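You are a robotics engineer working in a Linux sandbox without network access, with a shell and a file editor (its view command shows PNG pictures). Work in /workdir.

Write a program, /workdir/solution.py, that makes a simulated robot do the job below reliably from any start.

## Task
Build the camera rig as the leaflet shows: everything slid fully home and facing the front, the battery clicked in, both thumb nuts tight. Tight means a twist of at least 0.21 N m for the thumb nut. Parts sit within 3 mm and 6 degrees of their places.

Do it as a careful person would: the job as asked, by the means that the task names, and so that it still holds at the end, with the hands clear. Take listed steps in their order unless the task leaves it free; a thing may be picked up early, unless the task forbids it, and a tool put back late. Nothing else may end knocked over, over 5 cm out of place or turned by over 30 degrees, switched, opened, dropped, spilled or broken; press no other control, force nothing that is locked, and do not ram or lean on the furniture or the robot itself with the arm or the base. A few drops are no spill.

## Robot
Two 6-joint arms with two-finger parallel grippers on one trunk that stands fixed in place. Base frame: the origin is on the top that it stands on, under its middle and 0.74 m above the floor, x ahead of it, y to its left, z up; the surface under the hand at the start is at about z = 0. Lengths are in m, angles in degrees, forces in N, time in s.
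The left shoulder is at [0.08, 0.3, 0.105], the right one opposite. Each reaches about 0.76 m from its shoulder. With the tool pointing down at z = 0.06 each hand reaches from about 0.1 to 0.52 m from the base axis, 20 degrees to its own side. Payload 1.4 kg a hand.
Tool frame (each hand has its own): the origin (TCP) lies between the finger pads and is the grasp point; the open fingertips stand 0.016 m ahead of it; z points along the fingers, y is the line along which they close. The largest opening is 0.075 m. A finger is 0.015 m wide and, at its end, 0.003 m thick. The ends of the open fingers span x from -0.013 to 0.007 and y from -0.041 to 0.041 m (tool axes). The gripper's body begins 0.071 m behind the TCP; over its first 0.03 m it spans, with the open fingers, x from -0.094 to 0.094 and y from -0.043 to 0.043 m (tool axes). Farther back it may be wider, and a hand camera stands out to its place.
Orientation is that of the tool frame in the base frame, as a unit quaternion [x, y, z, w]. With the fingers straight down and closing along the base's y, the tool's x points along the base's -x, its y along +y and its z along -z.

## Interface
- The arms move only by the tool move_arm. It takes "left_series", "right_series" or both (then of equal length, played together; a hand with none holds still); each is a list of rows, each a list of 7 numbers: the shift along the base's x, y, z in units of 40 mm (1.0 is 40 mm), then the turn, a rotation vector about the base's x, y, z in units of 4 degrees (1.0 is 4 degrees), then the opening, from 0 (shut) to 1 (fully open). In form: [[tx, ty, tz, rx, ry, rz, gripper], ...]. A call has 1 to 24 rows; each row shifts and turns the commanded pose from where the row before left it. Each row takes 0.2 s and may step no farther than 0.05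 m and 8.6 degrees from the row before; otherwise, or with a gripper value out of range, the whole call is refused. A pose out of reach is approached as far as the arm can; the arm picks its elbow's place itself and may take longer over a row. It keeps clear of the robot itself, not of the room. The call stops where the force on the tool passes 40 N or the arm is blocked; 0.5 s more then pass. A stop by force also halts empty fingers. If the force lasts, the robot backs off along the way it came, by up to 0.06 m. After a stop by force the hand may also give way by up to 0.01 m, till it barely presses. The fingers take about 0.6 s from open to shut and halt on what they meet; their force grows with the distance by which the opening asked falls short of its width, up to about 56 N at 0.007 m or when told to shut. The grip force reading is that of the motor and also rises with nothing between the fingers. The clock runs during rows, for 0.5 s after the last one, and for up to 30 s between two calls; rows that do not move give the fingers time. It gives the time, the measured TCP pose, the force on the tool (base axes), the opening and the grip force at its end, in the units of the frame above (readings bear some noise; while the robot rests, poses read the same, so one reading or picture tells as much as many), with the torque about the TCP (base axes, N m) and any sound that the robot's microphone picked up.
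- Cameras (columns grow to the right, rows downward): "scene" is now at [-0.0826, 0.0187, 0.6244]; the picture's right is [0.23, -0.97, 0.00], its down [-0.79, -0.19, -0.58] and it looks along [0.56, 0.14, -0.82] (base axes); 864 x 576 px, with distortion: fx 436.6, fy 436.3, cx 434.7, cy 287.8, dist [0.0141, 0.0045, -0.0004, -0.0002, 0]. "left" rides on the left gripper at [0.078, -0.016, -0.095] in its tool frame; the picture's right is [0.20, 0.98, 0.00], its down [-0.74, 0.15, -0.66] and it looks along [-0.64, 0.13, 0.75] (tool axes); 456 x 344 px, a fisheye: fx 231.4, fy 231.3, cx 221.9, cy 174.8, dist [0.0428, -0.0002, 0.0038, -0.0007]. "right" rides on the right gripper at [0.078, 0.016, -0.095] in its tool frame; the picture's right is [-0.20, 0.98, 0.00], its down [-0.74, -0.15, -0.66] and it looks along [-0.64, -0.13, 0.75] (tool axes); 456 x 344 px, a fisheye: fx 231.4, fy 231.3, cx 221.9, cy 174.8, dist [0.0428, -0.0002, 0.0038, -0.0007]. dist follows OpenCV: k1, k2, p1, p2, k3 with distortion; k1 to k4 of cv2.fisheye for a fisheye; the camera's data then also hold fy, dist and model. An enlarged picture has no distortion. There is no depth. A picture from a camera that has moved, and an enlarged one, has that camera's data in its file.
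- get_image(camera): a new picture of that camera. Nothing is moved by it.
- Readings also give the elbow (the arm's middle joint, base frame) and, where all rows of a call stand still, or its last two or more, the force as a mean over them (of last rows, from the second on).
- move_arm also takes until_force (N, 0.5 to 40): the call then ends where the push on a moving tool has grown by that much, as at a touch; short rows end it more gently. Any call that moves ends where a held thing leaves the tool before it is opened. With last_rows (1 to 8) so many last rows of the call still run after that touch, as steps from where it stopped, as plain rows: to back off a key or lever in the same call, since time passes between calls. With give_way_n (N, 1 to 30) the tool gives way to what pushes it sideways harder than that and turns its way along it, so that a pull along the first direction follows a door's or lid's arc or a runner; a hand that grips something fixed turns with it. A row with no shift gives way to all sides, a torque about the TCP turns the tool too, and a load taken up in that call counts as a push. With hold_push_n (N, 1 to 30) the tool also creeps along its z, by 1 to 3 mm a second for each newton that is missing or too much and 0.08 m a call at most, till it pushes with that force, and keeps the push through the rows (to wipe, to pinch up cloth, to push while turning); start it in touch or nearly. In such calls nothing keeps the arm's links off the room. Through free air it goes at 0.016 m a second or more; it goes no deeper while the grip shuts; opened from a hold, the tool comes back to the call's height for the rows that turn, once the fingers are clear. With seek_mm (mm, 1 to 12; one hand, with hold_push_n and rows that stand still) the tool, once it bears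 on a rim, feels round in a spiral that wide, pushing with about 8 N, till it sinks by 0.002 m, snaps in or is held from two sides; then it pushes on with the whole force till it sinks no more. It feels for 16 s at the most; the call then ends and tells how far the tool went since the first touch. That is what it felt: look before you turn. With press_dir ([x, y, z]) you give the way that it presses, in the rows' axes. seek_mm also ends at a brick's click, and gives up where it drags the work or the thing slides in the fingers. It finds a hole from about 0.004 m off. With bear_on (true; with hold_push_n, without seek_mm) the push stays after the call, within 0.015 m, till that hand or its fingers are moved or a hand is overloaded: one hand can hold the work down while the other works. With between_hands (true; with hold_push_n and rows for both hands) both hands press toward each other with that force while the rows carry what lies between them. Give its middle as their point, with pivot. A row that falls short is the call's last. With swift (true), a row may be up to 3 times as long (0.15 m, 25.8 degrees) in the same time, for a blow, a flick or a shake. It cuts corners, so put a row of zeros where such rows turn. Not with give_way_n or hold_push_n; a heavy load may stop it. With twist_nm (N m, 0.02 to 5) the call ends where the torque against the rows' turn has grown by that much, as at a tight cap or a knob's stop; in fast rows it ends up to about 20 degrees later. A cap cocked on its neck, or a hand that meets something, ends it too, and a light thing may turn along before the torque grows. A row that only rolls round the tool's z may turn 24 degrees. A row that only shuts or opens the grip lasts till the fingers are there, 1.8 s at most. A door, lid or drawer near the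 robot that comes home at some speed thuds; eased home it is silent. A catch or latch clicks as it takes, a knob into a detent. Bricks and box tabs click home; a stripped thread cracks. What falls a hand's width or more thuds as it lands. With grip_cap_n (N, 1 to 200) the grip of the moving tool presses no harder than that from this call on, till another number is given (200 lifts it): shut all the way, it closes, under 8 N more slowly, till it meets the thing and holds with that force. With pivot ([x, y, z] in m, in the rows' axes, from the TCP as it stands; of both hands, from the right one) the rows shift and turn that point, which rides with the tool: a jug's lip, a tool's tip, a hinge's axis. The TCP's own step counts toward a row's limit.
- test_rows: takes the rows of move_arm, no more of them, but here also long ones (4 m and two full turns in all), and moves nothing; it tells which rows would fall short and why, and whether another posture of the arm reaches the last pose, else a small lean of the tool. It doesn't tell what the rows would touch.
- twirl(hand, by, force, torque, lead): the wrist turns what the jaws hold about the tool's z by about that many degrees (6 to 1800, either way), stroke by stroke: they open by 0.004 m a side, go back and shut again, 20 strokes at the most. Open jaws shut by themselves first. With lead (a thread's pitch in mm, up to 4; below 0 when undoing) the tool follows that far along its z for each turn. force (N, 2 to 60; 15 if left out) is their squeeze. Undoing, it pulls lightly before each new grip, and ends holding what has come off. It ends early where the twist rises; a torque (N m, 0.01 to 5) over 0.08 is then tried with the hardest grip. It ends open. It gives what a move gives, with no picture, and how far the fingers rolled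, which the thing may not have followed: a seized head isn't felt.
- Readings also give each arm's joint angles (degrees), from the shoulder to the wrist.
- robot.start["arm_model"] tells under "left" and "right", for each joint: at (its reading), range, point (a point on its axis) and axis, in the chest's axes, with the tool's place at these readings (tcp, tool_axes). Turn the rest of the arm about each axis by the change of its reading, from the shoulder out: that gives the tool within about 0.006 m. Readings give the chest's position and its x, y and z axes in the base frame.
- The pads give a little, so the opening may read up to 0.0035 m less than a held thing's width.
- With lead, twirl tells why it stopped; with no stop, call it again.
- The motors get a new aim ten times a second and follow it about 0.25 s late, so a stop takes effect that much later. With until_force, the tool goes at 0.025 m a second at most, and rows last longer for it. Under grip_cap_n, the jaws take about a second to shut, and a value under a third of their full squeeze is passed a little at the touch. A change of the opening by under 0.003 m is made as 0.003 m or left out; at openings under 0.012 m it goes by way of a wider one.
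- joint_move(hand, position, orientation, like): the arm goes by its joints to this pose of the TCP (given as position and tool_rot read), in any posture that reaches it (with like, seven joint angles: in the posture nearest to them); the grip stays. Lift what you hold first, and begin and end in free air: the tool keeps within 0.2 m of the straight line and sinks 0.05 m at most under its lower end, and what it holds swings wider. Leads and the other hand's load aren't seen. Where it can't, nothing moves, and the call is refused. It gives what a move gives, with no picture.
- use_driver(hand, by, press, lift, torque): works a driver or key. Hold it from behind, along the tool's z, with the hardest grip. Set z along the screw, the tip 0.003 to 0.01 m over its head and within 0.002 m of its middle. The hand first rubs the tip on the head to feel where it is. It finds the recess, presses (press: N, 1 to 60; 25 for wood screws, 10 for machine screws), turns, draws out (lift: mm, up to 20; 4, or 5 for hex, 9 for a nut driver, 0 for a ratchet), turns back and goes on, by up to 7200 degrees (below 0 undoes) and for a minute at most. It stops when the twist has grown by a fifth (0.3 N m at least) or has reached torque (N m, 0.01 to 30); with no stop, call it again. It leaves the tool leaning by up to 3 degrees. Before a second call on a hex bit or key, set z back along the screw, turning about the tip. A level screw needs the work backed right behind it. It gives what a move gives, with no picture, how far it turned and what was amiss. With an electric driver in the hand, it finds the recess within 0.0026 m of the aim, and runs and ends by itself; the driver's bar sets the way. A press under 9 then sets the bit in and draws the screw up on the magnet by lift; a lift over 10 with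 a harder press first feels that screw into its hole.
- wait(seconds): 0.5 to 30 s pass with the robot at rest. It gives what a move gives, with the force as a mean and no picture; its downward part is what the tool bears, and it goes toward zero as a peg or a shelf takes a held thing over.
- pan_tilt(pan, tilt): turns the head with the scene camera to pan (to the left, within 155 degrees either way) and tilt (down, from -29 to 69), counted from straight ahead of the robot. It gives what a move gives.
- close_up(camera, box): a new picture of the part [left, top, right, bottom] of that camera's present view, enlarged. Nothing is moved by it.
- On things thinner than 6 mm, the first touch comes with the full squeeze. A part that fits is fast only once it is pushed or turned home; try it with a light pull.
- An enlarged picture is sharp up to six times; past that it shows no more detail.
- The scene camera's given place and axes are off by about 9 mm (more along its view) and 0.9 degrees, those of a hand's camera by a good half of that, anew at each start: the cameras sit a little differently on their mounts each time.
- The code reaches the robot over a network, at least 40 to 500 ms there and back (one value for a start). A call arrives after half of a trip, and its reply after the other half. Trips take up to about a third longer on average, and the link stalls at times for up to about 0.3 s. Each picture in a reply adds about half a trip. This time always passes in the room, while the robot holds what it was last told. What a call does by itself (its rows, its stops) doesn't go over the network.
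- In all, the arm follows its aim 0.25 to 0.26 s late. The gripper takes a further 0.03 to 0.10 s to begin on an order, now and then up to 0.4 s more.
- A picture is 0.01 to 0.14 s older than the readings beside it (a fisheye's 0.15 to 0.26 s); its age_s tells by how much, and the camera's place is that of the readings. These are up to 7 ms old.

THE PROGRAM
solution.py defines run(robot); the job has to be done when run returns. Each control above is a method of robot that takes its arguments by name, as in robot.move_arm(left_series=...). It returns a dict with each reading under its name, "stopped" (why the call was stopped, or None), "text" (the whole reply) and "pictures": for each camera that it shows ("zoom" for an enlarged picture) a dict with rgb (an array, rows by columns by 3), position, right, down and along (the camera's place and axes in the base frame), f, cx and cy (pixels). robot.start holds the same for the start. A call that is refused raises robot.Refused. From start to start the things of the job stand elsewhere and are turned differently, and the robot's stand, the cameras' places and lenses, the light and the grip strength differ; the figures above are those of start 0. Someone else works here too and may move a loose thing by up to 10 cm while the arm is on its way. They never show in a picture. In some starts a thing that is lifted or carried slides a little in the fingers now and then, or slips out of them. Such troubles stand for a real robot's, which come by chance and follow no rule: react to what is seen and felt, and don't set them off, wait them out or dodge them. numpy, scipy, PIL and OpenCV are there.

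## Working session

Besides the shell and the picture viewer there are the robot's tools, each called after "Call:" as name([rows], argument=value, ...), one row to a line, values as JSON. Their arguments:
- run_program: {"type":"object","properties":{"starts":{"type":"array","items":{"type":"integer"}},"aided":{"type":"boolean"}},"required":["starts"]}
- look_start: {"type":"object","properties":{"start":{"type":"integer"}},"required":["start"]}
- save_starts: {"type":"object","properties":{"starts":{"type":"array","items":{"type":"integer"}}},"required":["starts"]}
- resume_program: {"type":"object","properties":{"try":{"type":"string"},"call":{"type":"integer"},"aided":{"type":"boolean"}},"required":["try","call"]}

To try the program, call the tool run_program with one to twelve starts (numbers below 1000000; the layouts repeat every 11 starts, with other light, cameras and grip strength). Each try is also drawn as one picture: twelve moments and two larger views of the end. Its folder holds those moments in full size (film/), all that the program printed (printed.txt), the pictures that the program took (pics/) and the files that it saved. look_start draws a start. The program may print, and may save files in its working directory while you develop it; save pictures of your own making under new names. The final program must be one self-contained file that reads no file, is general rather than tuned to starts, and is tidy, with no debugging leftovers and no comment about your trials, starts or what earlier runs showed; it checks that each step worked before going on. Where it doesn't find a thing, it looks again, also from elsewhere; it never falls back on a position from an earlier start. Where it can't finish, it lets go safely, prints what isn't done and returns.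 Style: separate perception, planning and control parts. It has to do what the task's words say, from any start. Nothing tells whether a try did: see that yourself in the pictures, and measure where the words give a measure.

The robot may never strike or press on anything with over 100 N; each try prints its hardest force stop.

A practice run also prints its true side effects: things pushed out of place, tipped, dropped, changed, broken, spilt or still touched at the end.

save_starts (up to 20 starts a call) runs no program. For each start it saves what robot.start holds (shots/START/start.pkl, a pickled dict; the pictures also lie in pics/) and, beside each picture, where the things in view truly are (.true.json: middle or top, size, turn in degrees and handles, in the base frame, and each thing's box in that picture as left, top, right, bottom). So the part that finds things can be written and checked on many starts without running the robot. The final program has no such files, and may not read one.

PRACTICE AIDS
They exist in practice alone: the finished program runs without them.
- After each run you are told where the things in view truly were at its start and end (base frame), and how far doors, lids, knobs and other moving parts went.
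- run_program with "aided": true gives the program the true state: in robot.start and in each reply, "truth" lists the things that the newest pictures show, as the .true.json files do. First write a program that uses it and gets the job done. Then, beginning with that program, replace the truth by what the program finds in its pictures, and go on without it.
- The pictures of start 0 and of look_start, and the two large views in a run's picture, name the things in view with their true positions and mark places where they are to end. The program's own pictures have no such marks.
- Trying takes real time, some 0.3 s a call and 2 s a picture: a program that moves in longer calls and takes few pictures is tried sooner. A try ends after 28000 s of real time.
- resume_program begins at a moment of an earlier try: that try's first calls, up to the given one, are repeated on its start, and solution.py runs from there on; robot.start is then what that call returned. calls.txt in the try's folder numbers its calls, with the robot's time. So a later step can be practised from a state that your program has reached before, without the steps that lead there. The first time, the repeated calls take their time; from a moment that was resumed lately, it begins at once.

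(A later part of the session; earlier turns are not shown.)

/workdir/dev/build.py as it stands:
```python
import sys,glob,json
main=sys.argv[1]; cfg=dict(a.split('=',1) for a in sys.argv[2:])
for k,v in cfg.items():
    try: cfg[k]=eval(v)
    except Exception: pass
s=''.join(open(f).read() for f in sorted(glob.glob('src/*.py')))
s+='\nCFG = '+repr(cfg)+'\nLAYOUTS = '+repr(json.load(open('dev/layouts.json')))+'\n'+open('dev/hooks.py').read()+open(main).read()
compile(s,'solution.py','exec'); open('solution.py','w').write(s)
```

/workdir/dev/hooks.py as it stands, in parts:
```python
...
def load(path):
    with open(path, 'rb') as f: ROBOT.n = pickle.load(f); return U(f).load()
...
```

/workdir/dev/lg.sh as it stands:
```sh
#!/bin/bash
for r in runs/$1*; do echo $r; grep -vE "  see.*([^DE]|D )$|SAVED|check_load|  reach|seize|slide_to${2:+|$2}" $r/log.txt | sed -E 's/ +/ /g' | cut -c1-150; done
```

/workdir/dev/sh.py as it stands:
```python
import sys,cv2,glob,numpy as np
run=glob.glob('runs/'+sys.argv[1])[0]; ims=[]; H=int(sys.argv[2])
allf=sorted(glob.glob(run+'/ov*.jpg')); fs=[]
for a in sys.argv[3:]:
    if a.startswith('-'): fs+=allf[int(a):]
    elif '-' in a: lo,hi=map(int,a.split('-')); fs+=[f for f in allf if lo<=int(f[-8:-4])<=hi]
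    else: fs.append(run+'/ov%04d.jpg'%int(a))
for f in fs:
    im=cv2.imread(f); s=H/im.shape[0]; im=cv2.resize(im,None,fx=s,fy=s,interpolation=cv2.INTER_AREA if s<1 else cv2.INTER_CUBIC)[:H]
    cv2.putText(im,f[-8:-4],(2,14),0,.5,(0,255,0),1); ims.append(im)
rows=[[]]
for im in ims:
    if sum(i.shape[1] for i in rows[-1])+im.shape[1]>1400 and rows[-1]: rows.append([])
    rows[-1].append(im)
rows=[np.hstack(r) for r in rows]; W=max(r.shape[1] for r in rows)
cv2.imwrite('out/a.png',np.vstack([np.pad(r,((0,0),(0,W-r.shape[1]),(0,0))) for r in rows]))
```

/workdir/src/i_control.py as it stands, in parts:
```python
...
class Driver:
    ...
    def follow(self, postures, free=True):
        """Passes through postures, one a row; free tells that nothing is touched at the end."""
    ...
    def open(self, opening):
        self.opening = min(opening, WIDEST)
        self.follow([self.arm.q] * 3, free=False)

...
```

Call:
resume_program(try="046_start105", call=835)

```text
start 105: the program ran to its end; ended at 1999 s after 89 calls; force stops 0; side effects: none; picture: runs/072_start105/film.png
truly, at the start (base frame, m): rig stand middle [0.407, 0.159, 0.082], turned -135.0 degrees; compact camera middle [0.553, 0.317, 0.035], turned -166.0 degrees; lens hood middle [0.528, 0.456, 0.025], turned 108.0 degrees; wooden grip middle [0.693, 0.392, 0.048], turned 50.0 degrees; wooden grip middle [0.16, -0.058, 0.048], turned 81.0 degrees; top bar middle [0.268, 0.426, 0.009], turned -127.0 degrees; camera light middle [0.09, -0.102, 0.03], turned -56.0 degrees; colour filter middle [0.243, 0.019, 0.034], turned -123.0 degrees; shotgun microphone middle [0.264, -0.097, 0.024], turned -170.0 degrees; foam windshield middle [0.105, 0.153, 0.015], turned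 -17.0 degrees; camera battery middle [0.422, 0.411, 0.008], turned 123.0 degrees; thumb nut middle [0.343, 0.273, 0.008], turned -114.0 degrees; thumb nut middle [0.245, 0.145, 0.008], turned -112.0 degrees; filter holder middle [0.243, 0.019, 0.011], turned -123.0 degrees; rig leaflet middle [0.575, -0.01, 0.273], turned -135.0 degrees
truly, at the end (base frame, m): rig stand middle [0.406, 0.16, 0.082], turned -135.0 degrees; compact camera middle [0.398, 0.169, 0.075], turned -135.0 degrees; lens hood middle [0.372, 0.194, 0.079], turned -135.0 degrees; wooden grip middle [0.484, 0.231, 0.087], turned -23.0 degrees; wooden grip middle [0.335, 0.083, 0.087], turned 93.0 degrees; top bar middle [0.401, 0.165, 0.144], turned -135.0 degrees; camera light middle [0.44, 0.19, 0.177], turned -134.0 degrees; colour filter middle [0.435, 0.195, 0.195], turned -134.0 degrees; shotgun microphone middle [0.372, 0.129, 0.171], turned -135.0 degrees; foam windshield middle [0.352, 0.149, 0.18], turned 45.0 degrees; camera battery middle [0.39, 0.137, 0.104], turned 45.0 degrees; thumb nut middle [0.484, 0.231, 0.154], turned -94.0 degrees; thumb nut middle [0.335, 0.082, 0.154], turned 128.0 degrees
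The rig is built.
```

```bash
cd /workdir; dev/lg.sh 072; grep -E "seize|check_load" runs/072*/log.txt
```

```text
runs/072_start105
835 ===== windshield cpu 0 13:13:57
835 plan_leg windshield l(0, -2, 15.5)10deg cost 5.5 put [ 0.15 -0.07]
838 overlook True
857 plan_leg windshield r(0, -2, 15.5)15deg cost 2.7 seat
863 overlook True
876 close_to 29.6 -> 29.6
886 see s stand 0.97 146mm [0.0 -0.7 0.0 -0.0 0.0 -0.7] WIDE
886 study [[-0.9, -55.2, 2.8]] [0. 0. 0.]
889 study [[-0.4, -48.8, -1.3]] [0. 0. 0.]
889 approach [[-0.4, -48.8, -1.3]] doubt [0.6 0.2 0.4 0.3 1.1 0.3]
896 home_in 0.66
898 study [[0.2, -43.8, 0.3]] [0. 0. 0.]
899 move_in [[-1.4, -31.4, 0.8]] [-3. -2. -1.] w 30.0
903 sight windshield True short 29.9 beside 0.7 turn 0.9 askew 1.1
909 sight windshield True short -0.2 beside 1.2 turn 1.4 askew 0.9
913 sight windshield True short 0.4 beside 0.9 turn 0.4 askew 0.7
919 sight camera True short 0.5 beside 0.8 turn 0.1
920 sight hood True short 0.0 beside 0.8 turn 0.2
921 sight light True short 0.3 beside 0.7 turn 1.2
922 sight microphone True short 0.9 beside 0.3 turn 0.9
923 sight filter True short -0.8 beside 1.0 turn 1.9
924 sight windshield True short 0.7 beside 1.3 turn 0.9 askew 2.1
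924 FINISHED ['camera', 'battery', 'hood', 'left grip', 'right grip', 'top bar', 'left nut', 'right nut', 'light', 'microphone', 'filter', 'windshield
844   seize 21.1/31 14.4
846   check_load [1.3 0.1 2.1 0.2 0.2 -0.5]
849   check_load [1.1 0.2 2.5 0.4 0.2 -0.8]
876   seize 29.6/31 2.3
879   check_load [-0.4 -0.3 -0.1 -0.1 0.1 0.4]
883   check_load [-0.4 -0.3 -0.4 -0.1 0.3 0.3]
```

```bash
cd /workdir; rm -rf src_ctx11; cp -r src src_ctx11; python3 dev/build.py dev/m10.py setbacks=10; df -h /workdir | tail -1; du -sh runs
```

```text
/dev/vda        252G  4.5G   77G   6% /
3.1G	runs
```

Call:
run_program(starts=[121,122,123,124,125,128,130,131], aided=true)

```text
start 121: the program ran to its end; ended at 2784 s after 1367 calls; force stops 0; side effects: vr muff is still touched; picture: runs/073_start121/film.png
truly, at the start (base frame, m): rig stand middle [0.434, 0.018, 0.082], turned -137.0 degrees; compact camera middle [0.584, 0.206, 0.035], turned 171.0 degrees; lens hood middle [0.675, 0.124, 0.025], turned -105.0 degrees; wooden grip middle [0.452, 0.317, 0.048], turned -145.0 degrees; wooden grip middle [0.341, -0.185, 0.048], turned -126.0 degrees; top bar middle [0.207, 0.221, 0.009], turned -118.0 degrees; camera light middle [0.25, -0.198, 0.03], turned 55.0 degrees; colour filter middle [0.278, 0.066, 0.034], turned -164.0 degrees; shotgun microphone middle [0.19, -0.059, 0.024], turned 45.0 degrees; foam windshield middle [0.115, 0.043, 0.015], turned 119.0 degrees; camera battery middle [0.435, 0.208, 0.022], turned -126.0 degrees; thumb nut middle [0.359, 0.131, 0.008], turned -115.0 degrees; thumb nut middle [0.284, -0.093, 0.008], turned 44.0 degrees; filter holder middle [0.278, 0.066, 0.011], turned -164.0 degrees; rig leaflet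 middle [0.575, -0.151, 0.273], turned -135.0 degrees
truly, at the end (base frame, m): rig stand middle [0.434, 0.018, 0.082], turned -137.0 degrees; compact camera middle [0.426, 0.027, 0.075], turned -138.0 degrees; lens hood middle [0.402, 0.054, 0.079], turned -138.0 degrees; wooden grip middle [0.515, 0.086, 0.087], turned 147.0 degrees; wooden grip middle [0.36, -0.056, 0.087], turned -91.0 degrees; top bar middle [0.429, 0.022, 0.144], turned -138.0 degrees; camera light middle [0.47, 0.045, 0.177], turned -137.0 degrees; colour filter middle [0.465, 0.051, 0.195], turned -136.0 degrees; shotgun microphone middle [0.4, -0.011, 0.171], turned -138.0 degrees; foam windshield middle [0.151, 0.0, 0.015], turned 134.0 degrees; camera battery middle [0.417, -0.004, 0.104], turned -138.0 degrees; thumb nut middle [0.515, 0.085, 0.154], turned 146.0 degrees; thumb nut middle [0.36, -0.057, 0.154], turned -56.0 degrees; filter holder middle [0.278, 0.066, 0.011], turned -164.0 degrees
Setback: the fingers have missed the hood.
Setback: the right grip does not go in.
Setback: a pose is out of the left arm's reach.
Setback: a pose is out of the left arm's reach.
Setback: the right arm was stopped: stopped in row 1 (right hand): the held thing left the tool; the commanded pose is now the measured one.
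Setback: the right arm was stopped: stopped in row 2 (right hand): the held thing left the tool; the commanded pose is now the measured one.
Setback: the right arm was stopped: stopped in row 1 (right hand): the held thing left the tool; the commanded pose is now the measured one.
Setback: the right arm was stopped: stopped in row 1 (right hand): the held thing left the tool; the commanded pose is now the measured one.
Setback: the right arm was stopped: stopped in row 6 (right hand): the held thing left the tool; the commanded pose is now the measured one.
Setback: the windshield does not lie in the fingers as it should.
Setback: the right arm was stopped: stopped in row 2 (right hand): the held thing left the tool; the commanded pose is now the measured one.

start 122: the program ran to its end; ended at 282 s after 160 calls; force stops 0; side effects: vr camera is still touched; picture: runs/073_start122/film.png
truly, at the start (base frame, m): rig stand middle [0.434, 0.107, 0.082], turned -89.0 degrees; compact camera middle [0.443, 0.304, 0.035], turned -90.0 degrees; lens hood middle [0.281, 0.376, 0.025], turned -179.0 degrees; wooden grip middle [0.364, 0.281, 0.048], turned 25.0 degrees; wooden grip middle [0.341, -0.148, 0.048], turned 138.0 degrees; top bar middle [0.178, 0.175, 0.009], turned 81.0 degrees; camera light middle [0.272, 0.057, 0.03], turned 13.0 degrees; colour filter middle [0.482, -0.116, 0.034], turned -58.0 degrees; shotgun microphone middle [0.647, -0.177, 0.024], turned 125.0 degrees; foam windshield middle [0.257, -0.21, 0.015], turned -166.0 degrees; camera battery middle [0.283, 0.26, 0.008], turned -106.0 degrees; thumb nut middle [0.309, 0.121, 0.008], turned 74.0 degrees; thumb nut middle [0.281, -0.037, 0.008], turned -3.0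 degrees; filter holder middle [0.482, -0.116, 0.011], turned -58.0 degrees; rig leaflet middle [0.664, 0.1, 0.273], turned -90.0 degrees
truly, at the end (base frame, m): rig stand middle [0.434, 0.107, 0.082], turned -89.0 degrees; compact camera middle [0.157, -0.074, 0.054], turned 30.0 degrees; lens hood middle [0.281, 0.376, 0.025], turned -179.0 degrees; wooden grip middle [0.364, 0.281, 0.048], turned 25.0 degrees; wooden grip middle [0.341, -0.148, 0.048], turned 138.0 degrees; top bar middle [0.178, 0.175, 0.009], turned 81.0 degrees; camera light middle [0.193, 0.038, 0.013], turned -114.0 degrees; colour filter middle [0.482, -0.116, 0.034], turned -58.0 degrees; shotgun microphone middle [0.647, -0.177, 0.024], turned 125.0 degrees; foam windshield middle [0.257, -0.21, 0.015], turned -166.0 degrees; camera battery middle [0.283, 0.26, 0.008], turned -106.0 degrees; thumb nut middle [0.309, 0.121, 0.008], turned 74.0 degrees; thumb nut middle [0.281, -0.037, 0.008], turned -3.0 degrees; filter holder middle [0.482, -0.116, 0.011], turned -58.0 degrees
Setback: the right arm has met something.
Setback: the right arm has met something.
Setback: the right arm has met something.
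Setback: the right arm has met something.
Setback: the right arm has met something.
Setback: the right arm has met something.
Setback: the right arm has met something.
Setback: the right arm has met something.
Setback: the right arm has met something.
Setback: the right arm has met something.
Setback: the right arm has met something.
Not done: camera, battery, hood, left grip, right grip, top bar, left nut, right nut, light, microphone, filter, windshield.

start 123: the program ran to its end; ended at 387 s after 199 calls; force stops 0; side effects: none; picture: runs/073_start123/film.png
truly, at the start (base frame, m): rig stand middle [0.484, 0.168, 0.082], turned -136.0 degrees; compact camera middle [0.674, 0.258, 0.035], turned -133.0 degrees; lens hood middle [0.695, 0.393, 0.025], turned -16.0 degrees; wooden grip middle [0.749, 0.328, 0.048], turned 103.0 degrees; wooden grip middle [0.354, -0.066, 0.048], turned 129.0 degrees; top bar middle [0.357, 0.458, 0.009], turned 8.0 degrees; camera light middle [0.322, -0.178, 0.03], turned 55.0 degrees; colour filter middle [0.336, 0.025, 0.034], turned -167.0 degrees; shotgun microphone middle [0.26, 0.101, 0.024], turned 151.0 degrees; foam windshield middle [0.205, -0.097, 0.015], turned -175.0 degrees; camera battery middle [0.581, 0.338, 0.008], turned 73.0 degrees; thumb nut middle [0.465, 0.344, 0.008], turned -112.0 degrees; thumb nut middle [0.384, 0.261, 0.008], turned -61.0 degrees; filter holder middle [0.336, 0.024, 0.011], turned -167.0 degrees; rig leaflet middle [0.646, -0.01, 0.273], turned -135.0 degrees
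truly, at the end (base frame, m): rig stand middle [0.484, 0.168, 0.082], turned -136.0 degrees; compact camera middle [0.476, 0.176, 0.075], turned -136.0 degrees; lens hood middle [0.695, 0.393, 0.025], turned -16.0 degrees; wooden grip middle [0.749, 0.328, 0.048], turned 103.0 degrees; wooden grip middle [0.354, -0.066, 0.048], turned 129.0 degrees; top bar middle [0.357, 0.458, 0.009], turned 8.0 degrees; camera light middle [0.322, -0.178, 0.03], turned 55.0 degrees; colour filter middle [0.336, 0.025, 0.034], turned -167.0 degrees; shotgun microphone middle [0.26, 0.101, 0.024], turned 151.0 degrees; foam windshield middle [0.205, -0.097, 0.015], turned -175.0 degrees; camera battery middle [0.473, 0.139, 0.118], turned 44.0 degrees; thumb nut middle [0.465, 0.344, 0.008], turned -112.0 degrees; thumb nut middle [0.384, 0.261, 0.008], turned -61.0 degrees
Setback: the left arm was stopped: stopped in row 4 (left hand): the held thing left the tool; the commanded pose is now the measured one.
Setback: the battery does not sit as it should.
Setback: the battery does not sit as it should.
Setback: the battery does not sit as it should.
Setback: the battery does not sit as it should.
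Setback: the battery does not sit as it should.
Setback: the battery does not sit as it should.
Setback: the battery does not sit as it should.
Not done: battery, hood, left grip, right grip, top bar, left nut, right nut, light, microphone, filter, windshield.

start 124: the program ran to its end; ended at 456 s after 244 calls; force stops 1, the hardest at 40 N; side effects: none; picture: runs/073_start124/film.png
truly, at the start (base frame, m): rig stand middle [0.455, 0.049, 0.082], turned -136.0 degrees; compact camera middle [0.61, 0.232, 0.035], turned -101.0 degrees; lens hood middle [0.729, 0.278, 0.025], turned -5.0 degrees; wooden grip middle [0.819, 0.283, 0.048], turned 62.0 degrees; wooden grip middle [0.272, -0.206, 0.048], turned 15.0 degrees; top bar middle [0.356, 0.287, 0.009], turned 74.0 degrees; camera light middle [0.177, -0.149, 0.03], turned 114.0 degrees; colour filter middle [0.231, -0.03, 0.034], turned -109.0 degrees; shotgun microphone middle [0.232, 0.108, 0.024], turned 37.0 degrees; foam windshield middle [0.135, -0.009, 0.015], turned 165.0 degrees; camera battery middle [0.483, 0.233, 0.022], turned -111.0 degrees; thumb nut middle [0.429, 0.18, 0.008], turned -147.0 degrees; thumb nut middle [0.296, 0.044, 0.008], turned 104.0 degrees; filter holder middle [0.231, -0.03, 0.011], turned -109.0 degrees; rig leaflet middle [0.611, -0.116, 0.273], turned -135.0 degrees
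truly, at the end (base frame, m): rig stand middle [0.455, 0.049, 0.082], turned -136.0 degrees; compact camera middle [0.447, 0.057, 0.075], turned -137.0 degrees; lens hood middle [0.422, 0.084, 0.079], turned -137.0 degrees; wooden grip middle [0.819, 0.283, 0.048], turned 62.0 degrees; wooden grip middle [0.272, -0.206, 0.048], turned 15.0 degrees; top bar middle [0.356, 0.287, 0.009], turned 74.0 degrees; camera light middle [0.177, -0.149, 0.03], turned 114.0 degrees; colour filter middle [0.231, -0.03, 0.034], turned -109.0 degrees; shotgun microphone middle [0.232, 0.108, 0.024], turned 37.0 degrees; foam windshield middle [0.135, -0.009, 0.015], turned 165.0 degrees; camera battery middle [0.438, 0.026, 0.103], turned -137.0 degrees; thumb nut middle [0.429, 0.18, 0.008], turned -147.0 degrees; thumb nut middle [0.296, 0.044, 0.008], turned 104.0 degrees
Setback: no grasp takes the grip to its seat.
Setback: no grasp takes the grip to its seat.
Setback: no grasp takes the grip to its seat.
Setback: no grasp takes the grip to its seat.
Setback: no grasp takes the grip to its seat.
Setback: no grasp takes the grip to its seat.
Setback: no grasp takes the grip to its seat.
Setback: no grasp takes the grip to its seat.
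Not done: left grip, right grip, top bar, left nut, right nut, light, microphone, filter, windshield.

start 125: the program ran to its end; ended at 1650 s after 843 calls; force stops 1, the hardest at 40 N; side effects: none; picture: runs/073_start125/film.png
truly, at the start (base frame, m): rig stand middle [0.432, 0.2, 0.082], turned -134.0 degrees; compact camera middle [0.617, 0.34, 0.035], turned -119.0 degrees; lens hood middle [0.425, 0.496, 0.025], turned 114.0 degrees; wooden grip middle [0.736, 0.306, 0.048], turned -111.0 degrees; wooden grip middle [0.176, 0.167, 0.048], turned 128.0 degrees; top bar middle [0.24, 0.41, 0.009], turned -180.0 degrees; camera light middle [0.239, -0.104, 0.03], turned 117.0 degrees; colour filter middle [0.255, 0.081, 0.034], turned -149.0 degrees; shotgun microphone middle [0.379, -0.191, 0.024], turned -177.0 degrees; foam windshield middle [0.198, 0.001, 0.015], turned 136.0 degrees; camera battery middle [0.491, 0.397, 0.008], turned 104.0 degrees; thumb nut middle [0.363, 0.296, 0.008], turned -140.0 degrees; thumb nut middle [0.277, 0.192, 0.008], turned -134.0 degrees; rig leaflet middle [0.611, 0.026, 0.273], turned -135.0 degrees; filter holder middle [0.255, 0.081, 0.011], turned -149.0 degrees
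truly, at the end (base frame, m): rig stand middle [0.431, 0.201, 0.082], turned -134.0 degrees; compact camera middle [0.422, 0.21, 0.075], turned -134.0 degrees; lens hood middle [0.397, 0.235, 0.079], turned -134.0 degrees; wooden grip middle [0.508, 0.274, 0.087], turned -123.0 degrees; wooden grip middle [0.362, 0.122, 0.087], turned 76.0 degrees; top bar middle [0.426, 0.205, 0.144], turned -134.0 degrees; camera light middle [0.465, 0.231, 0.177], turned -133.0 degrees; colour filter middle [0.255, 0.081, 0.034], turned -149.0 degrees; shotgun microphone middle [0.346, -0.179, 0.013], turned -176.0 degrees; foam windshield middle [0.198, 0.001, 0.015], turned 136.0 degrees; camera battery middle [0.415, 0.178, 0.104], turned 46.0 degrees; thumb nut middle [0.507, 0.274, 0.154], turned -133.0 degrees; thumb nut middle [0.362, 0.122, 0.154], turned 87.0 degrees
Setback: the right arm was stopped: stopped in row 7 (right hand): the held thing left the tool; the commanded pose is now the measured one.
Setback: no grasp takes the microphone to its seat.
Setback: no grasp takes the microphone to its seat.
Setback: no grasp takes the microphone to its seat.
Setback: no grasp takes the microphone to its seat.
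Setback: no grasp takes the microphone to its seat.
Setback: no grasp takes the microphone to its seat.
Setback: no grasp takes the microphone to its seat.
Not done: microphone, filter, windshield.

start 128: the program ran to its end; ended at 319 s after 156 calls; force stops 0; side effects: none; picture: runs/073_start128/film.png
truly, at the start (base frame, m): rig stand middle [0.537, 0.11, 0.082], turned -142.0 degrees; compact camera middle [0.647, 0.291, 0.035], turned -131.0 degrees; lens hood middle [0.745, 0.374, 0.025], turned 4.0 degrees; wooden grip middle [0.626, 0.391, 0.048], turned -84.0 degrees; wooden grip middle [0.371, -0.278, 0.048], turned 128.0 degrees; top bar middle [0.341, 0.271, 0.009], turned 31.0 degrees; camera light middle [0.129, -0.133, 0.03], turned 24.0 degrees; colour filter middle [0.369, -0.058, 0.034], turned -116.0 degrees; shotgun microphone middle [0.271, -0.132, 0.024], turned -129.0 degrees; foam windshield middle [0.21, 0.102, 0.015], turned -19.0 degrees; camera battery middle [0.558, 0.358, 0.008], turned -6.0 degrees; thumb nut middle [0.459, 0.246, 0.008], turned -62.0 degrees; thumb nut middle [0.389, 0.138, 0.008], turned 114.0 degrees; filter holder middle [0.369, -0.058, 0.011], turned -116.0 degrees; rig leaflet middle [0.681, -0.045, 0.273], turned -135.0 degrees
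truly, at the end (base frame, m): rig stand middle [0.537, 0.11, 0.082], turned -142.0 degrees; compact camera middle [0.529, 0.119, 0.075], turned -142.0 degrees; lens hood middle [0.745, 0.374, 0.025], turned 4.0 degrees; wooden grip middle [0.626, 0.391, 0.048], turned -84.0 degrees; wooden grip middle [0.371, -0.278, 0.048], turned 128.0 degrees; top bar middle [0.341, 0.271, 0.009], turned 31.0 degrees; camera light middle [0.129, -0.133, 0.03], turned 24.0 degrees; colour filter middle [0.369, -0.058, 0.034], turned -116.0 degrees; shotgun microphone middle [0.271, -0.132, 0.024], turned -129.0 degrees; foam windshield middle [0.21, 0.102, 0.015], turned -19.0 degrees; camera battery middle [0.643, 0.311, 0.008], turned -13.0 degrees; thumb nut middle [0.459, 0.246, 0.008], turned -62.0 degrees; thumb nut middle [0.389, 0.138, 0.008], turned 114.0 degrees
Setback: the fingers do not get to the camera.
Setback: the battery is not where it was.
Setback: no grasp takes the battery to its seat.
Setback: no grasp takes the battery to its seat.
Setback: no grasp takes the battery to its seat.
Setback: no grasp takes the battery to its seat.
Setback: no grasp takes the battery to its seat.
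Setback: no grasp takes the battery to its seat.
Setback: no grasp takes the battery to its seat.
Not done: battery, hood, left grip, right grip, top bar, left nut, right nut, light, microphone, filter, windshield.

start 130: the program ran to its end; ended at 2394 s after 1087 calls; force stops 1, the hardest at 40 N; side effects: none; picture: runs/073_start130/film.png
truly, at the start (base frame, m): rig stand middle [0.397, 0.092, 0.082], turned -133.0 degrees; compact camera middle [0.572, 0.258, 0.035], turned -150.0 degrees; lens hood middle [0.717, 0.306, 0.025], turned -55.0 degrees; wooden grip middle [0.711, 0.232, 0.048], turned 6.0 degrees; wooden grip middle [0.217, -0.159, 0.048], turned 76.0 degrees; top bar middle [0.298, 0.388, 0.009], turned -136.0 degrees; camera light middle [0.116, -0.125, 0.03], turned -169.0 degrees; colour filter middle [0.216, -0.034, 0.034], turned -131.0 degrees; shotgun microphone middle [0.021, -0.186, 0.024], turned 134.0 degrees; foam windshield middle [0.208, 0.216, 0.015], turned -60.0 degrees; camera battery middle [0.351, 0.227, 0.022], turned -129.0 degrees; thumb nut middle [0.389, 0.302, 0.008], turned -10.0 degrees; thumb nut middle [0.246, 0.135, 0.008], turned -4.0 degrees; filter holder middle [0.216, -0.034, 0.011], turned -131.0 degrees; rig leaflet middle [0.575, -0.08, 0.273], turned -135.0 degrees
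truly, at the end (base frame, m): rig stand middle [0.397, 0.093, 0.082], turned -134.0 degrees; compact camera middle [0.389, 0.101, 0.075], turned -134.0 degrees; lens hood middle [0.363, 0.126, 0.079], turned -134.0 degrees; wooden grip middle [0.474, 0.165, 0.087], turned 77.0 degrees; wooden grip middle [0.328, 0.013, 0.087], turned 2.0 degrees; top bar middle [0.392, 0.097, 0.144], turned -134.0 degrees; camera light middle [0.431, 0.123, 0.177], turned -134.0 degrees; colour filter middle [0.426, 0.128, 0.195], turned -134.0 degrees; shotgun microphone middle [0.365, 0.061, 0.171], turned -135.0 degrees; foam windshield middle [0.345, 0.081, 0.18], turned -135.0 degrees; camera battery middle [0.382, 0.069, 0.104], turned -134.0 degrees; thumb nut middle [0.473, 0.165, 0.154], turned -39.0 degrees; thumb nut middle [0.328, 0.013, 0.154], turned 14.0 degrees
Setback: the left arm was stopped: stopped in row 17 (left hand): the held thing left the tool; the commanded pose is now the measured one.
The rig is built.

start 131: the program ran to its end; ended at 2340 s after 1202 calls; force stops 1, the hardest at 40 N; side effects: none; picture: runs/073_start131/film.png
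truly, at the start (base frame, m): rig stand middle [0.434, 0.051, 0.082], turned -135.0 degrees; compact camera middle [0.622, 0.208, 0.035], turned 98.0 degrees; lens hood middle [0.594, 0.375, 0.025], turned -90.0 degrees; wooden grip middle [0.669, 0.323, 0.048], turned -17.0 degrees; wooden grip middle [0.13, -0.126, 0.048], turned 172.0 degrees; top bar middle [0.288, 0.246, 0.009], turned -123.0 degrees; camera light middle [0.352, -0.315, 0.03], turned 88.0 degrees; colour filter middle [0.284, -0.068, 0.034], turned -125.0 degrees; shotgun microphone middle [0.29, -0.175, 0.024], turned -71.0 degrees; foam windshield middle [0.151, 0.074, 0.015], turned 152.0 degrees; camera battery middle [0.52, 0.337, 0.008], turned -171.0 degrees; thumb nut middle [0.42, 0.217, 0.008], turned 100.0 degrees; thumb nut middle [0.275, 0.084, 0.008], turned -160.0 degrees; filter holder middle [0.284, -0.068, 0.011], turned -125.0 degrees; rig leaflet middle [0.611, -0.116, 0.273], turned -135.0 degrees
truly, at the end (base frame, m): rig stand middle [0.434, 0.051, 0.082], turned -135.0 degrees; compact camera middle [0.426, 0.06, 0.075], turned -135.0 degrees; lens hood middle [0.4, 0.085, 0.079], turned -135.0 degrees; wooden grip middle [0.511, 0.122, 0.087], turned -58.0 degrees; wooden grip middle [0.364, -0.028, 0.087], turned 77.0 degrees; top bar middle [0.43, 0.055, 0.144], turned -135.0 degrees; camera light middle [0.469, 0.081, 0.177], turned -135.0 degrees; colour filter middle [0.465, 0.086, 0.195], turned -135.0 degrees; shotgun microphone middle [0.402, 0.019, 0.171], turned -136.0 degrees; foam windshield middle [0.382, 0.04, 0.18], turned -136.0 degrees; camera battery middle [0.418, 0.028, 0.104], turned 45.0 degrees; thumb nut middle [0.511, 0.123, 0.154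], turned 116.0 degrees; thumb nut middle [0.364, -0.027, 0.154], turned 170.0 degrees
Setback: the left arm was stopped: stopped in row 7 (left hand): the held thing left the tool; the commanded pose is now the measured one.
Setback: the left arm was stopped: stopped in row 18 (left hand): the held thing left the tool; the commanded pose is now the measured one.
Setback: the windshield does not lie in the fingers as it should.
Setback: the right arm was stopped: stopped in row 24 (right hand): the held thing left the tool; the commanded pose is now the measured one.
Setback: the right arm was stopped: stopped in row 6 (right hand): the held thing left the tool; the commanded pose is now the measured one.
Setback: the right arm was stopped: stopped in row 1 (right hand): the held thing left the tool; the commanded pose is now the measured one.
Setback: the right arm was stopped: stopped in row 3 (right hand): the held thing left the tool; the commanded pose is now the measured one.
Setback: the right arm was stopped: stopped in row 22 (right hand): the held thing left the tool; the commanded pose is now the measured one.
The rig is built.
```

```bash
cd /workdir; for r in runs/073*; do echo $r; grep -E "TROUBLE|CRASH|FINISHED|=====" $r/log.txt | sed -E 's/ +/ /g; s/===== //; s/ cpu [0-9]+ [0-9:]+//; s/TROUBLE/!!/' | cut -c1-110 | tr '\n' ';'; echo; done
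```

```text
runs/073_start121
67 camera;129 battery;178 hood;188 !! the fingers have missed the hood;188 hood;226 left grip;284 right grip;416 !! the right grip does not go in;416 right grip;522 top bar;591 left nut;613 !! a pose is out of the left arm's reach;613 left nut;614 !! a pose is out of the left arm's reach;614 left nut;848 right nut;1007 light;1067 microphone;1122 filter;1156 windshield;1175 !! the right arm was stopped: stopped in row 1 (right hand): the held thing left the tool; the commanded ;1175 windshield;1197 !! the right arm was stopped: stopped in row 2 (right hand): the held thing left the tool; the commanded ;1197 windshield;1238 !! the right arm was stopped: stopped in row 1 (right hand): the held thing left the tool; the commanded ;1238 windshield;1265 !! the right arm was stopped: stopped in row 1 (right hand): the held thing left the tool; the commanded ;1265 windshield;1294 !! the right arm was stopped: stopped in row 6 (right hand): the held thing left the tool; the commanded ;1294 windshield;1323 !! the windshield does not lie in the fingers as it should;1323 windshield;1324 !! the windshield has slipped;1367 !! the right arm was stopped: stopped in row 2 (right hand): the held thing left the tool; the commanded ;1367 windshield;1367 FINISHED ['camera', 'battery', 'hood', 'left grip', 'right grip', 'top bar', 'left nut', 'right nut', 'li;
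runs/073_start122
90 camera;147 !! the right arm has met something;147 camera;149 !! the right arm has met something;149 camera;152 !! the right arm has met something;152 camera;153 !! the right arm has met something;153 camera;154 !! the right arm has met something;154 camera;155 !! the right arm has met something;155 camera;156 !! the right arm has met something;156 camera;157 !! the right arm has met something;158 !! the right arm has met something;159 !! the right arm has met something;160 !! the right arm has met something;160 FINISHED [];
runs/073_start123
62 camera;117 battery;131 !! the left arm was stopped: stopped in row 4 (left hand): the held thing left the tool; the commanded pos;131 battery;197 !! the battery does not sit as it should;197 battery;197 !! the battery does not sit as it should;197 battery;197 !! the battery does not sit as it should;197 battery;197 !! the battery does not sit as it should;197 battery;197 !! the battery does not sit as it should;197 battery;197 !! the battery does not sit as it should;197 battery;197 !! the battery does not sit as it should;199 FINISHED ['camera'];
runs/073_start124
87 camera;135 battery;178 !! the left arm was stopped: stopped in row 8 (left hand): the force on the tool passed its limit at 40 N ;183 hood;241 left grip;241 !! no grasp takes the grip to its seat;241 left grip;242 !! no grasp takes the grip to its seat;242 left grip;242 !! no grasp takes the grip to its seat;242 left grip;242 !! no grasp takes the grip to its seat;242 left grip;242 !! no grasp takes the grip to its seat;242 left grip;242 !! no grasp takes the grip to its seat;242 left grip;242 !! no grasp takes the grip to its seat;242 left grip;242 !! no grasp takes the grip to its seat;244 FINISHED ['camera', 'battery', 'hood'];
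runs/073_start125
87 camera;152 battery;221 !! the left arm was stopped: stopped in row 6 (left hand): the force on the tool passed its limit at 40 N ;230 camera;245 hood;301 left grip;338 right grip;376 top bar;435 left nut;620 right nut;786 light;819 microphone;831 !! the right arm was stopped: stopped in row 7 (right hand): the held thing left the tool; the commanded p;831 microphone;841 !! no grasp takes the microphone to its seat;841 microphone;841 !! no grasp takes the microphone to its seat;841 microphone;841 !! no grasp takes the microphone to its seat;841 microphone;841 !! no grasp takes the microphone to its seat;841 microphone;841 !! no grasp takes the microphone to its seat;841 microphone;841 !! no grasp takes the microphone to its seat;841 microphone;841 !! no grasp takes the microphone to its seat;843 FINISHED ['camera', 'battery', 'hood', 'left grip', 'right grip', 'top bar', 'left nut', 'right nut', 'lig;
runs/073_start128
59 camera;83 !! the fingers do not get to the camera;83 camera;142 battery;146 !! the battery is not where it was;146 battery;154 !! no grasp takes the battery to its seat;154 battery;154 !! no grasp takes the battery to its seat;154 battery;154 !! no grasp takes the battery to its seat;154 battery;154 !! no grasp takes the battery to its seat;154 battery;154 !! no grasp takes the battery to its seat;154 battery;154 !! no grasp takes the battery to its seat;154 battery;154 !! no grasp takes the battery to its seat;156 FINISHED ['camera'];
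runs/073_start130
65 camera;120 battery;162 !! the left arm was stopped: stopped in row 7 (left hand): the force on the tool passed its limit at 40 N ;167 hood;225 left grip;277 right grip;363 top bar;419 left nut;659 right nut;820 !! the left arm was stopped: stopped in row 17 (left hand): the held thing left the tool; the commanded po;820 right nut;851 light;889 microphone;957 filter;990 windshield;1087 FINISHED ['camera', 'battery', 'hood', 'left grip', 'right grip', 'top bar', 'left nut', 'right nut', 'li;
runs/073_start131
69 camera;146 battery;208 !! the left arm was stopped: stopped in row 7 (left hand): the force on the tool passed its limit at 40 N ;218 camera;233 hood;265 left grip;301 right grip;342 top bar;395 left nut;562 right nut;740 light;800 microphone;839 !! the left arm was stopped: stopped in row 7 (left hand): the held thing left the tool; the commanded pos;839 microphone;879 filter;919 windshield;932 !! the left arm was stopped: stopped in row 18 (left hand): the held thing left the tool; the commanded po;932 windshield;970 !! the windshield does not lie in the fingers as it should;970 windshield;971 !! the windshield has slipped;1007 !! the right arm was stopped: stopped in row 24 (right hand): the held thing left the tool; the commanded;1007 windshield;1036 !! the right arm was stopped: stopped in row 6 (right hand): the held thing left the tool; the commanded ;1036 windshield;1060 !! the right arm was stopped: stopped in row 1 (right hand): the held thing left the tool; the commanded ;1060 windshield;1098 !! the right arm was stopped: stopped in row 3 (right hand): the held thing left the tool; the commanded ;1098 windshield;1126 !! the right arm was stopped: stopped in row 22 (right hand): the held thing left the tool; the commanded;1126 windshield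;1176 !! the right arm was stopped: stopped in row 9 (right hand): the held thing left the tool; the commanded ;1202 FINISHED ['camera', 'battery', 'hood', 'left grip', 'right grip', 'top bar', 'left nut', 'right nut', 'li;
```

```bash
cd /workdir; sed -E 's/ +/ /g' runs/073_start122/log.txt | cut -c1-150 | sed -n '/===== camera/,$p' | head -60; grep -E "accept|recall|lose|bear_out" runs/073_start122/log.txt | sed -E 's/ +/ /g' | cut -c1-90 | grep -i "light\|F[0-9]"
```

```text
90 ===== camera cpu 42 13:21:40
94 go_to_lookout 38 left [0.26 0.32 0.22]
95 see l battery 0.98 265mm [0.7 0.7 -1.5 0.3 0.3 -0.1] 
96 see l hood 1.08 828mm [1.2 0.5 -2.5 0.6 -0.5 0.5] 
96 bear_out hood ok
98 go_to_lookout 36 left [ 0.27 -0.09 0.19]
99 see l grip 0.93 349mm [-0.3 -3.9 -0.9 -0.4 0.2 -1.4] 
100 see l windshield 1.01 209mm [-1.3 -4.4 3.5 0.9 -0.4 0.2] WIDE
100 bear_out windshield ok
100 plan_leg camera l(-38, 16, 60)10deg cost 5.4 put [ 0.15 -0.1 ]
102 see l grip 0.89 248mm [0.2 2.6 -1.2 0.3 -0.5 -2.9] 
102 see l camera 1.03 1279mm [-1.7 0.6 2.0 0.0 0.3 0.1] 
102 see l hood 1.04 295mm [-0.6 -0.3 -0.8 -0.3 -0.0 0.8] 
102 see l battery 1.01 357mm [-0.3 -0.2 0.4 0.1 -0.1 0.2] 
102 see l stand 0.84 2111mm [0.1 -0.8 -0.2 -0.2 -0.0 -0.0] 
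102 overlook True
104 see l camera 1.22 910mm [-0.6 0.9 0.8 0.1 0.0 0.2] 
106 see l camera 1.17 879mm [-0.1 0.1 0.1 0.0 0.1 0.1] 
109 reach [-0.7 -0.6 1.7 0.2 0.1 -0.0]
110 seize 39.7/40 60.2
112 see l camera 1.11 886mm [-0.8 -0.1 0.2 -0.3 0.6 0.3] 
112 check_load [-0.8 0.0 2.0 -0.3 -0.4 0.2]
115 see l camera 1.13 866mm [-1.7 -0.1 -1.3 0.0 1.1 -0.3] 
115 check_load [-1.0 -0.0 1.7 -0.3 -1.0 0.1]
118 see s camera 1.01 630mm [1.4 0.9 -1.0 0.0 0.4 0.1] 
125 see l camera 1.21 920mm [0.2 0.6 1.5 0.2 0.5 0.4] 
125 plan_leg camera r(0, -15, 39.5)50deg cost 0.9 seat
131 see r camera 1.11 1159mm [-0.9 1.6 0.2 0.8 0.1 0.3] 
131 see r nut 0.94 190mm [0.5 -2.0 -1.2 -0.2 0.1 -0.0] 
131 overlook True
133 see r camera 1.13 1067mm [-0.3 -1.0 1.0 -0.2 0.1 -0.1] 
135 see r camera 1.10 712mm [-0.2 0.2 0.5 -0.3 0.0 0.0] 
136 reach [-0.8 -0.7 -0.8 0.2 -0.4 0.1]
137 seize 42.9/44.2 59.7
139 see r camera 1.28 575mm [0.0 0.4 0.3 0.1 -0.3 0.1] 
139 check_load [0.4 -0.0 -0.2 -0.1 -0.2 0.3]
142 see r camera 0.46 589mm [0.0 0.5 0.6 0.1 -0.8 0.0] BAD
143 see s camera 0.68 89mm [-0.2 -0.7 -0.5 -0.0 -0.1 -0.0] 
143 check_load [0.3 -0.0 -0.1 -0.1 -0.2 0.3]
144 see r stand 0.85 2112mm [0.4 -0.7 -0.6 -0.1 -0.1 -0.1] 
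144 see r camera 0.49 591mm [0.2 0.4 0.2 0.1 -0.5 -0.2] BAD
145 see r stand 0.57 842mm [-0.1 0.4 0.5 0.2 -0.1 -0.0] 
145 see r camera 0.48 483mm [0.0 0.3 0.6 0.0 -0.6 -0.1] BAD
146 see s stand 1.21 458mm [0.1 0.3 0.2 0.1 -0.1 0.1] 
146 see s camera 0.65 99mm [-0.1 0.1 0.0 0.2 -0.1 0.2] 
147 TROUBLE the right arm has met something
147 ===== camera cpu 49 13:22:58
149 TROUBLE the right arm has met something
149 ===== camera cpu 49 13:23:00
152 TROUBLE the right arm has met something
152 ===== camera cpu 49 13:23:07
153 TROUBLE the right arm has met something
153 ===== camera cpu 49 13:23:08
154 TROUBLE the right arm has met something
154 ===== camera cpu 49 13:23:09
155 TROUBLE the right arm has met something
155 ===== camera cpu 49 13:23:10
156 TROUBLE the right arm has met something
156 ===== camera cpu 49 13:23:11
157 TROUBLE the right arm has met something
30 accept light T1/0 cert 16 [0.27 0.06 0.03]
62 accept hood F312/165 cert 16 [0.56 0.24 0.03]
70 bear_out light ok
```

View /workdir/runs/073_start122/film.png

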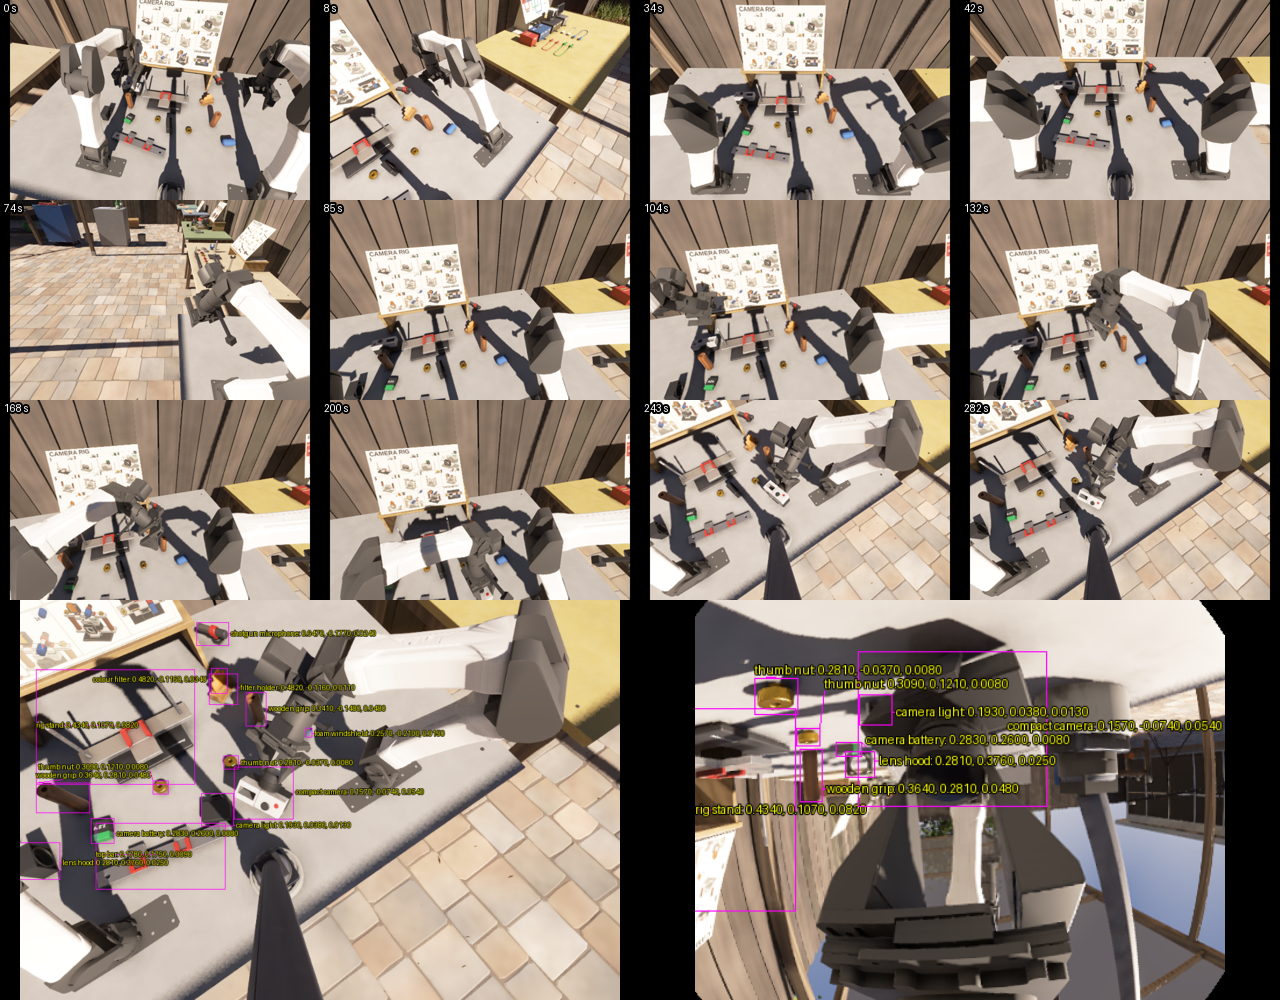

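```bash
cd /workdir; sed -n '139,152p' runs/073_start122/calls.txt | cut -c1-250; ls runs/073_start122/film; python3 dev/sh.py '073_start122' 260 139 142 143 144 146; python3 - <<'E'
import pickle,numpy as np
f=open('/workdir/runs/073_start122/follow.pkl','rb'); R=[]
while True:
    try: R.append(pickle.load(f))
    except EOFError: break
for r in R[-8:]: print(r['hand'],np.degrees(r['start']).round(),np.degrees(r['q']).round(),np.degrees(r['miss']).round(1),r['load'])
E
```

```text
139 242.8 s close_up
140 248.7 s move_arm
141 251.9 s move_arm
142 252.1 s close_up
143 252.5 s close_up
144 252.9 s get_image
145 253.4 s close_up
146 254.1 s close_up
147 256.8 s move_arm
148 258.0 s move_arm
149 259.5 s move_arm
150 260.5 s move_arm
151 266.2 s move_arm
152 270.3 s move_arm
00_0s.png
01_8s.png
02_34s.png
03_42s.png
04_74s.png
05_85s.png
06_104s.png
07_132s.png
08_168s.png
09_200s.png
10_243s.png
11_282s.png
left [-4. 32. 73. 79. 10. 84.] [-71.  28.  78.  77. -11. -86.] [-0.  -0.2 -0.6  0.1  0.4 -0.3] camera
left [-71.  28.  78.  77. -11. -86.] [-71.  28.  82.  72. -10. -87.] [ 0.1 -0.1  0.2 -0.3  0.1 -0.1] camera
left [-71.  28.  76.  79. -10. -87.] [110. -25. 100.  75.   0.   0.] [-0.   0.2 -0.1 -0.2 -0.2 -0.2] None
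right [-110.  -25.  100.   75.    0.   -0.] [ 19. -32. 130.  77.  51. -84.] [-0.2  0.6 -0.3 -0.1 -0.1 -0.2] None
right [ 19. -32. 130.  77.  51. -84.] [ 19. -30. 144.  62.  52. -85.] [-0.1 -0.3  0.2  0.   0.1 -0.2] None
right [ 19. -30. 144.  62.  52. -85.] [ 28. -33. 149.  48.  50. -70.] [-0.   0.   0.4 -0.2 -0.2 -0.2] None
right [ 28. -33. 149.  48.  50. -70.] [ 34. -33. 153.  37.  48. -61.] [ 0.3  0.2 -0.1  0.1 -0.4  0.1] None
right [ 34. -34. 147.  45.  49. -62.] [ 65.  30.  75.  42. -45.  53.] [-0.   1.4  0.8  0.9  2.9  0.2] camera
```

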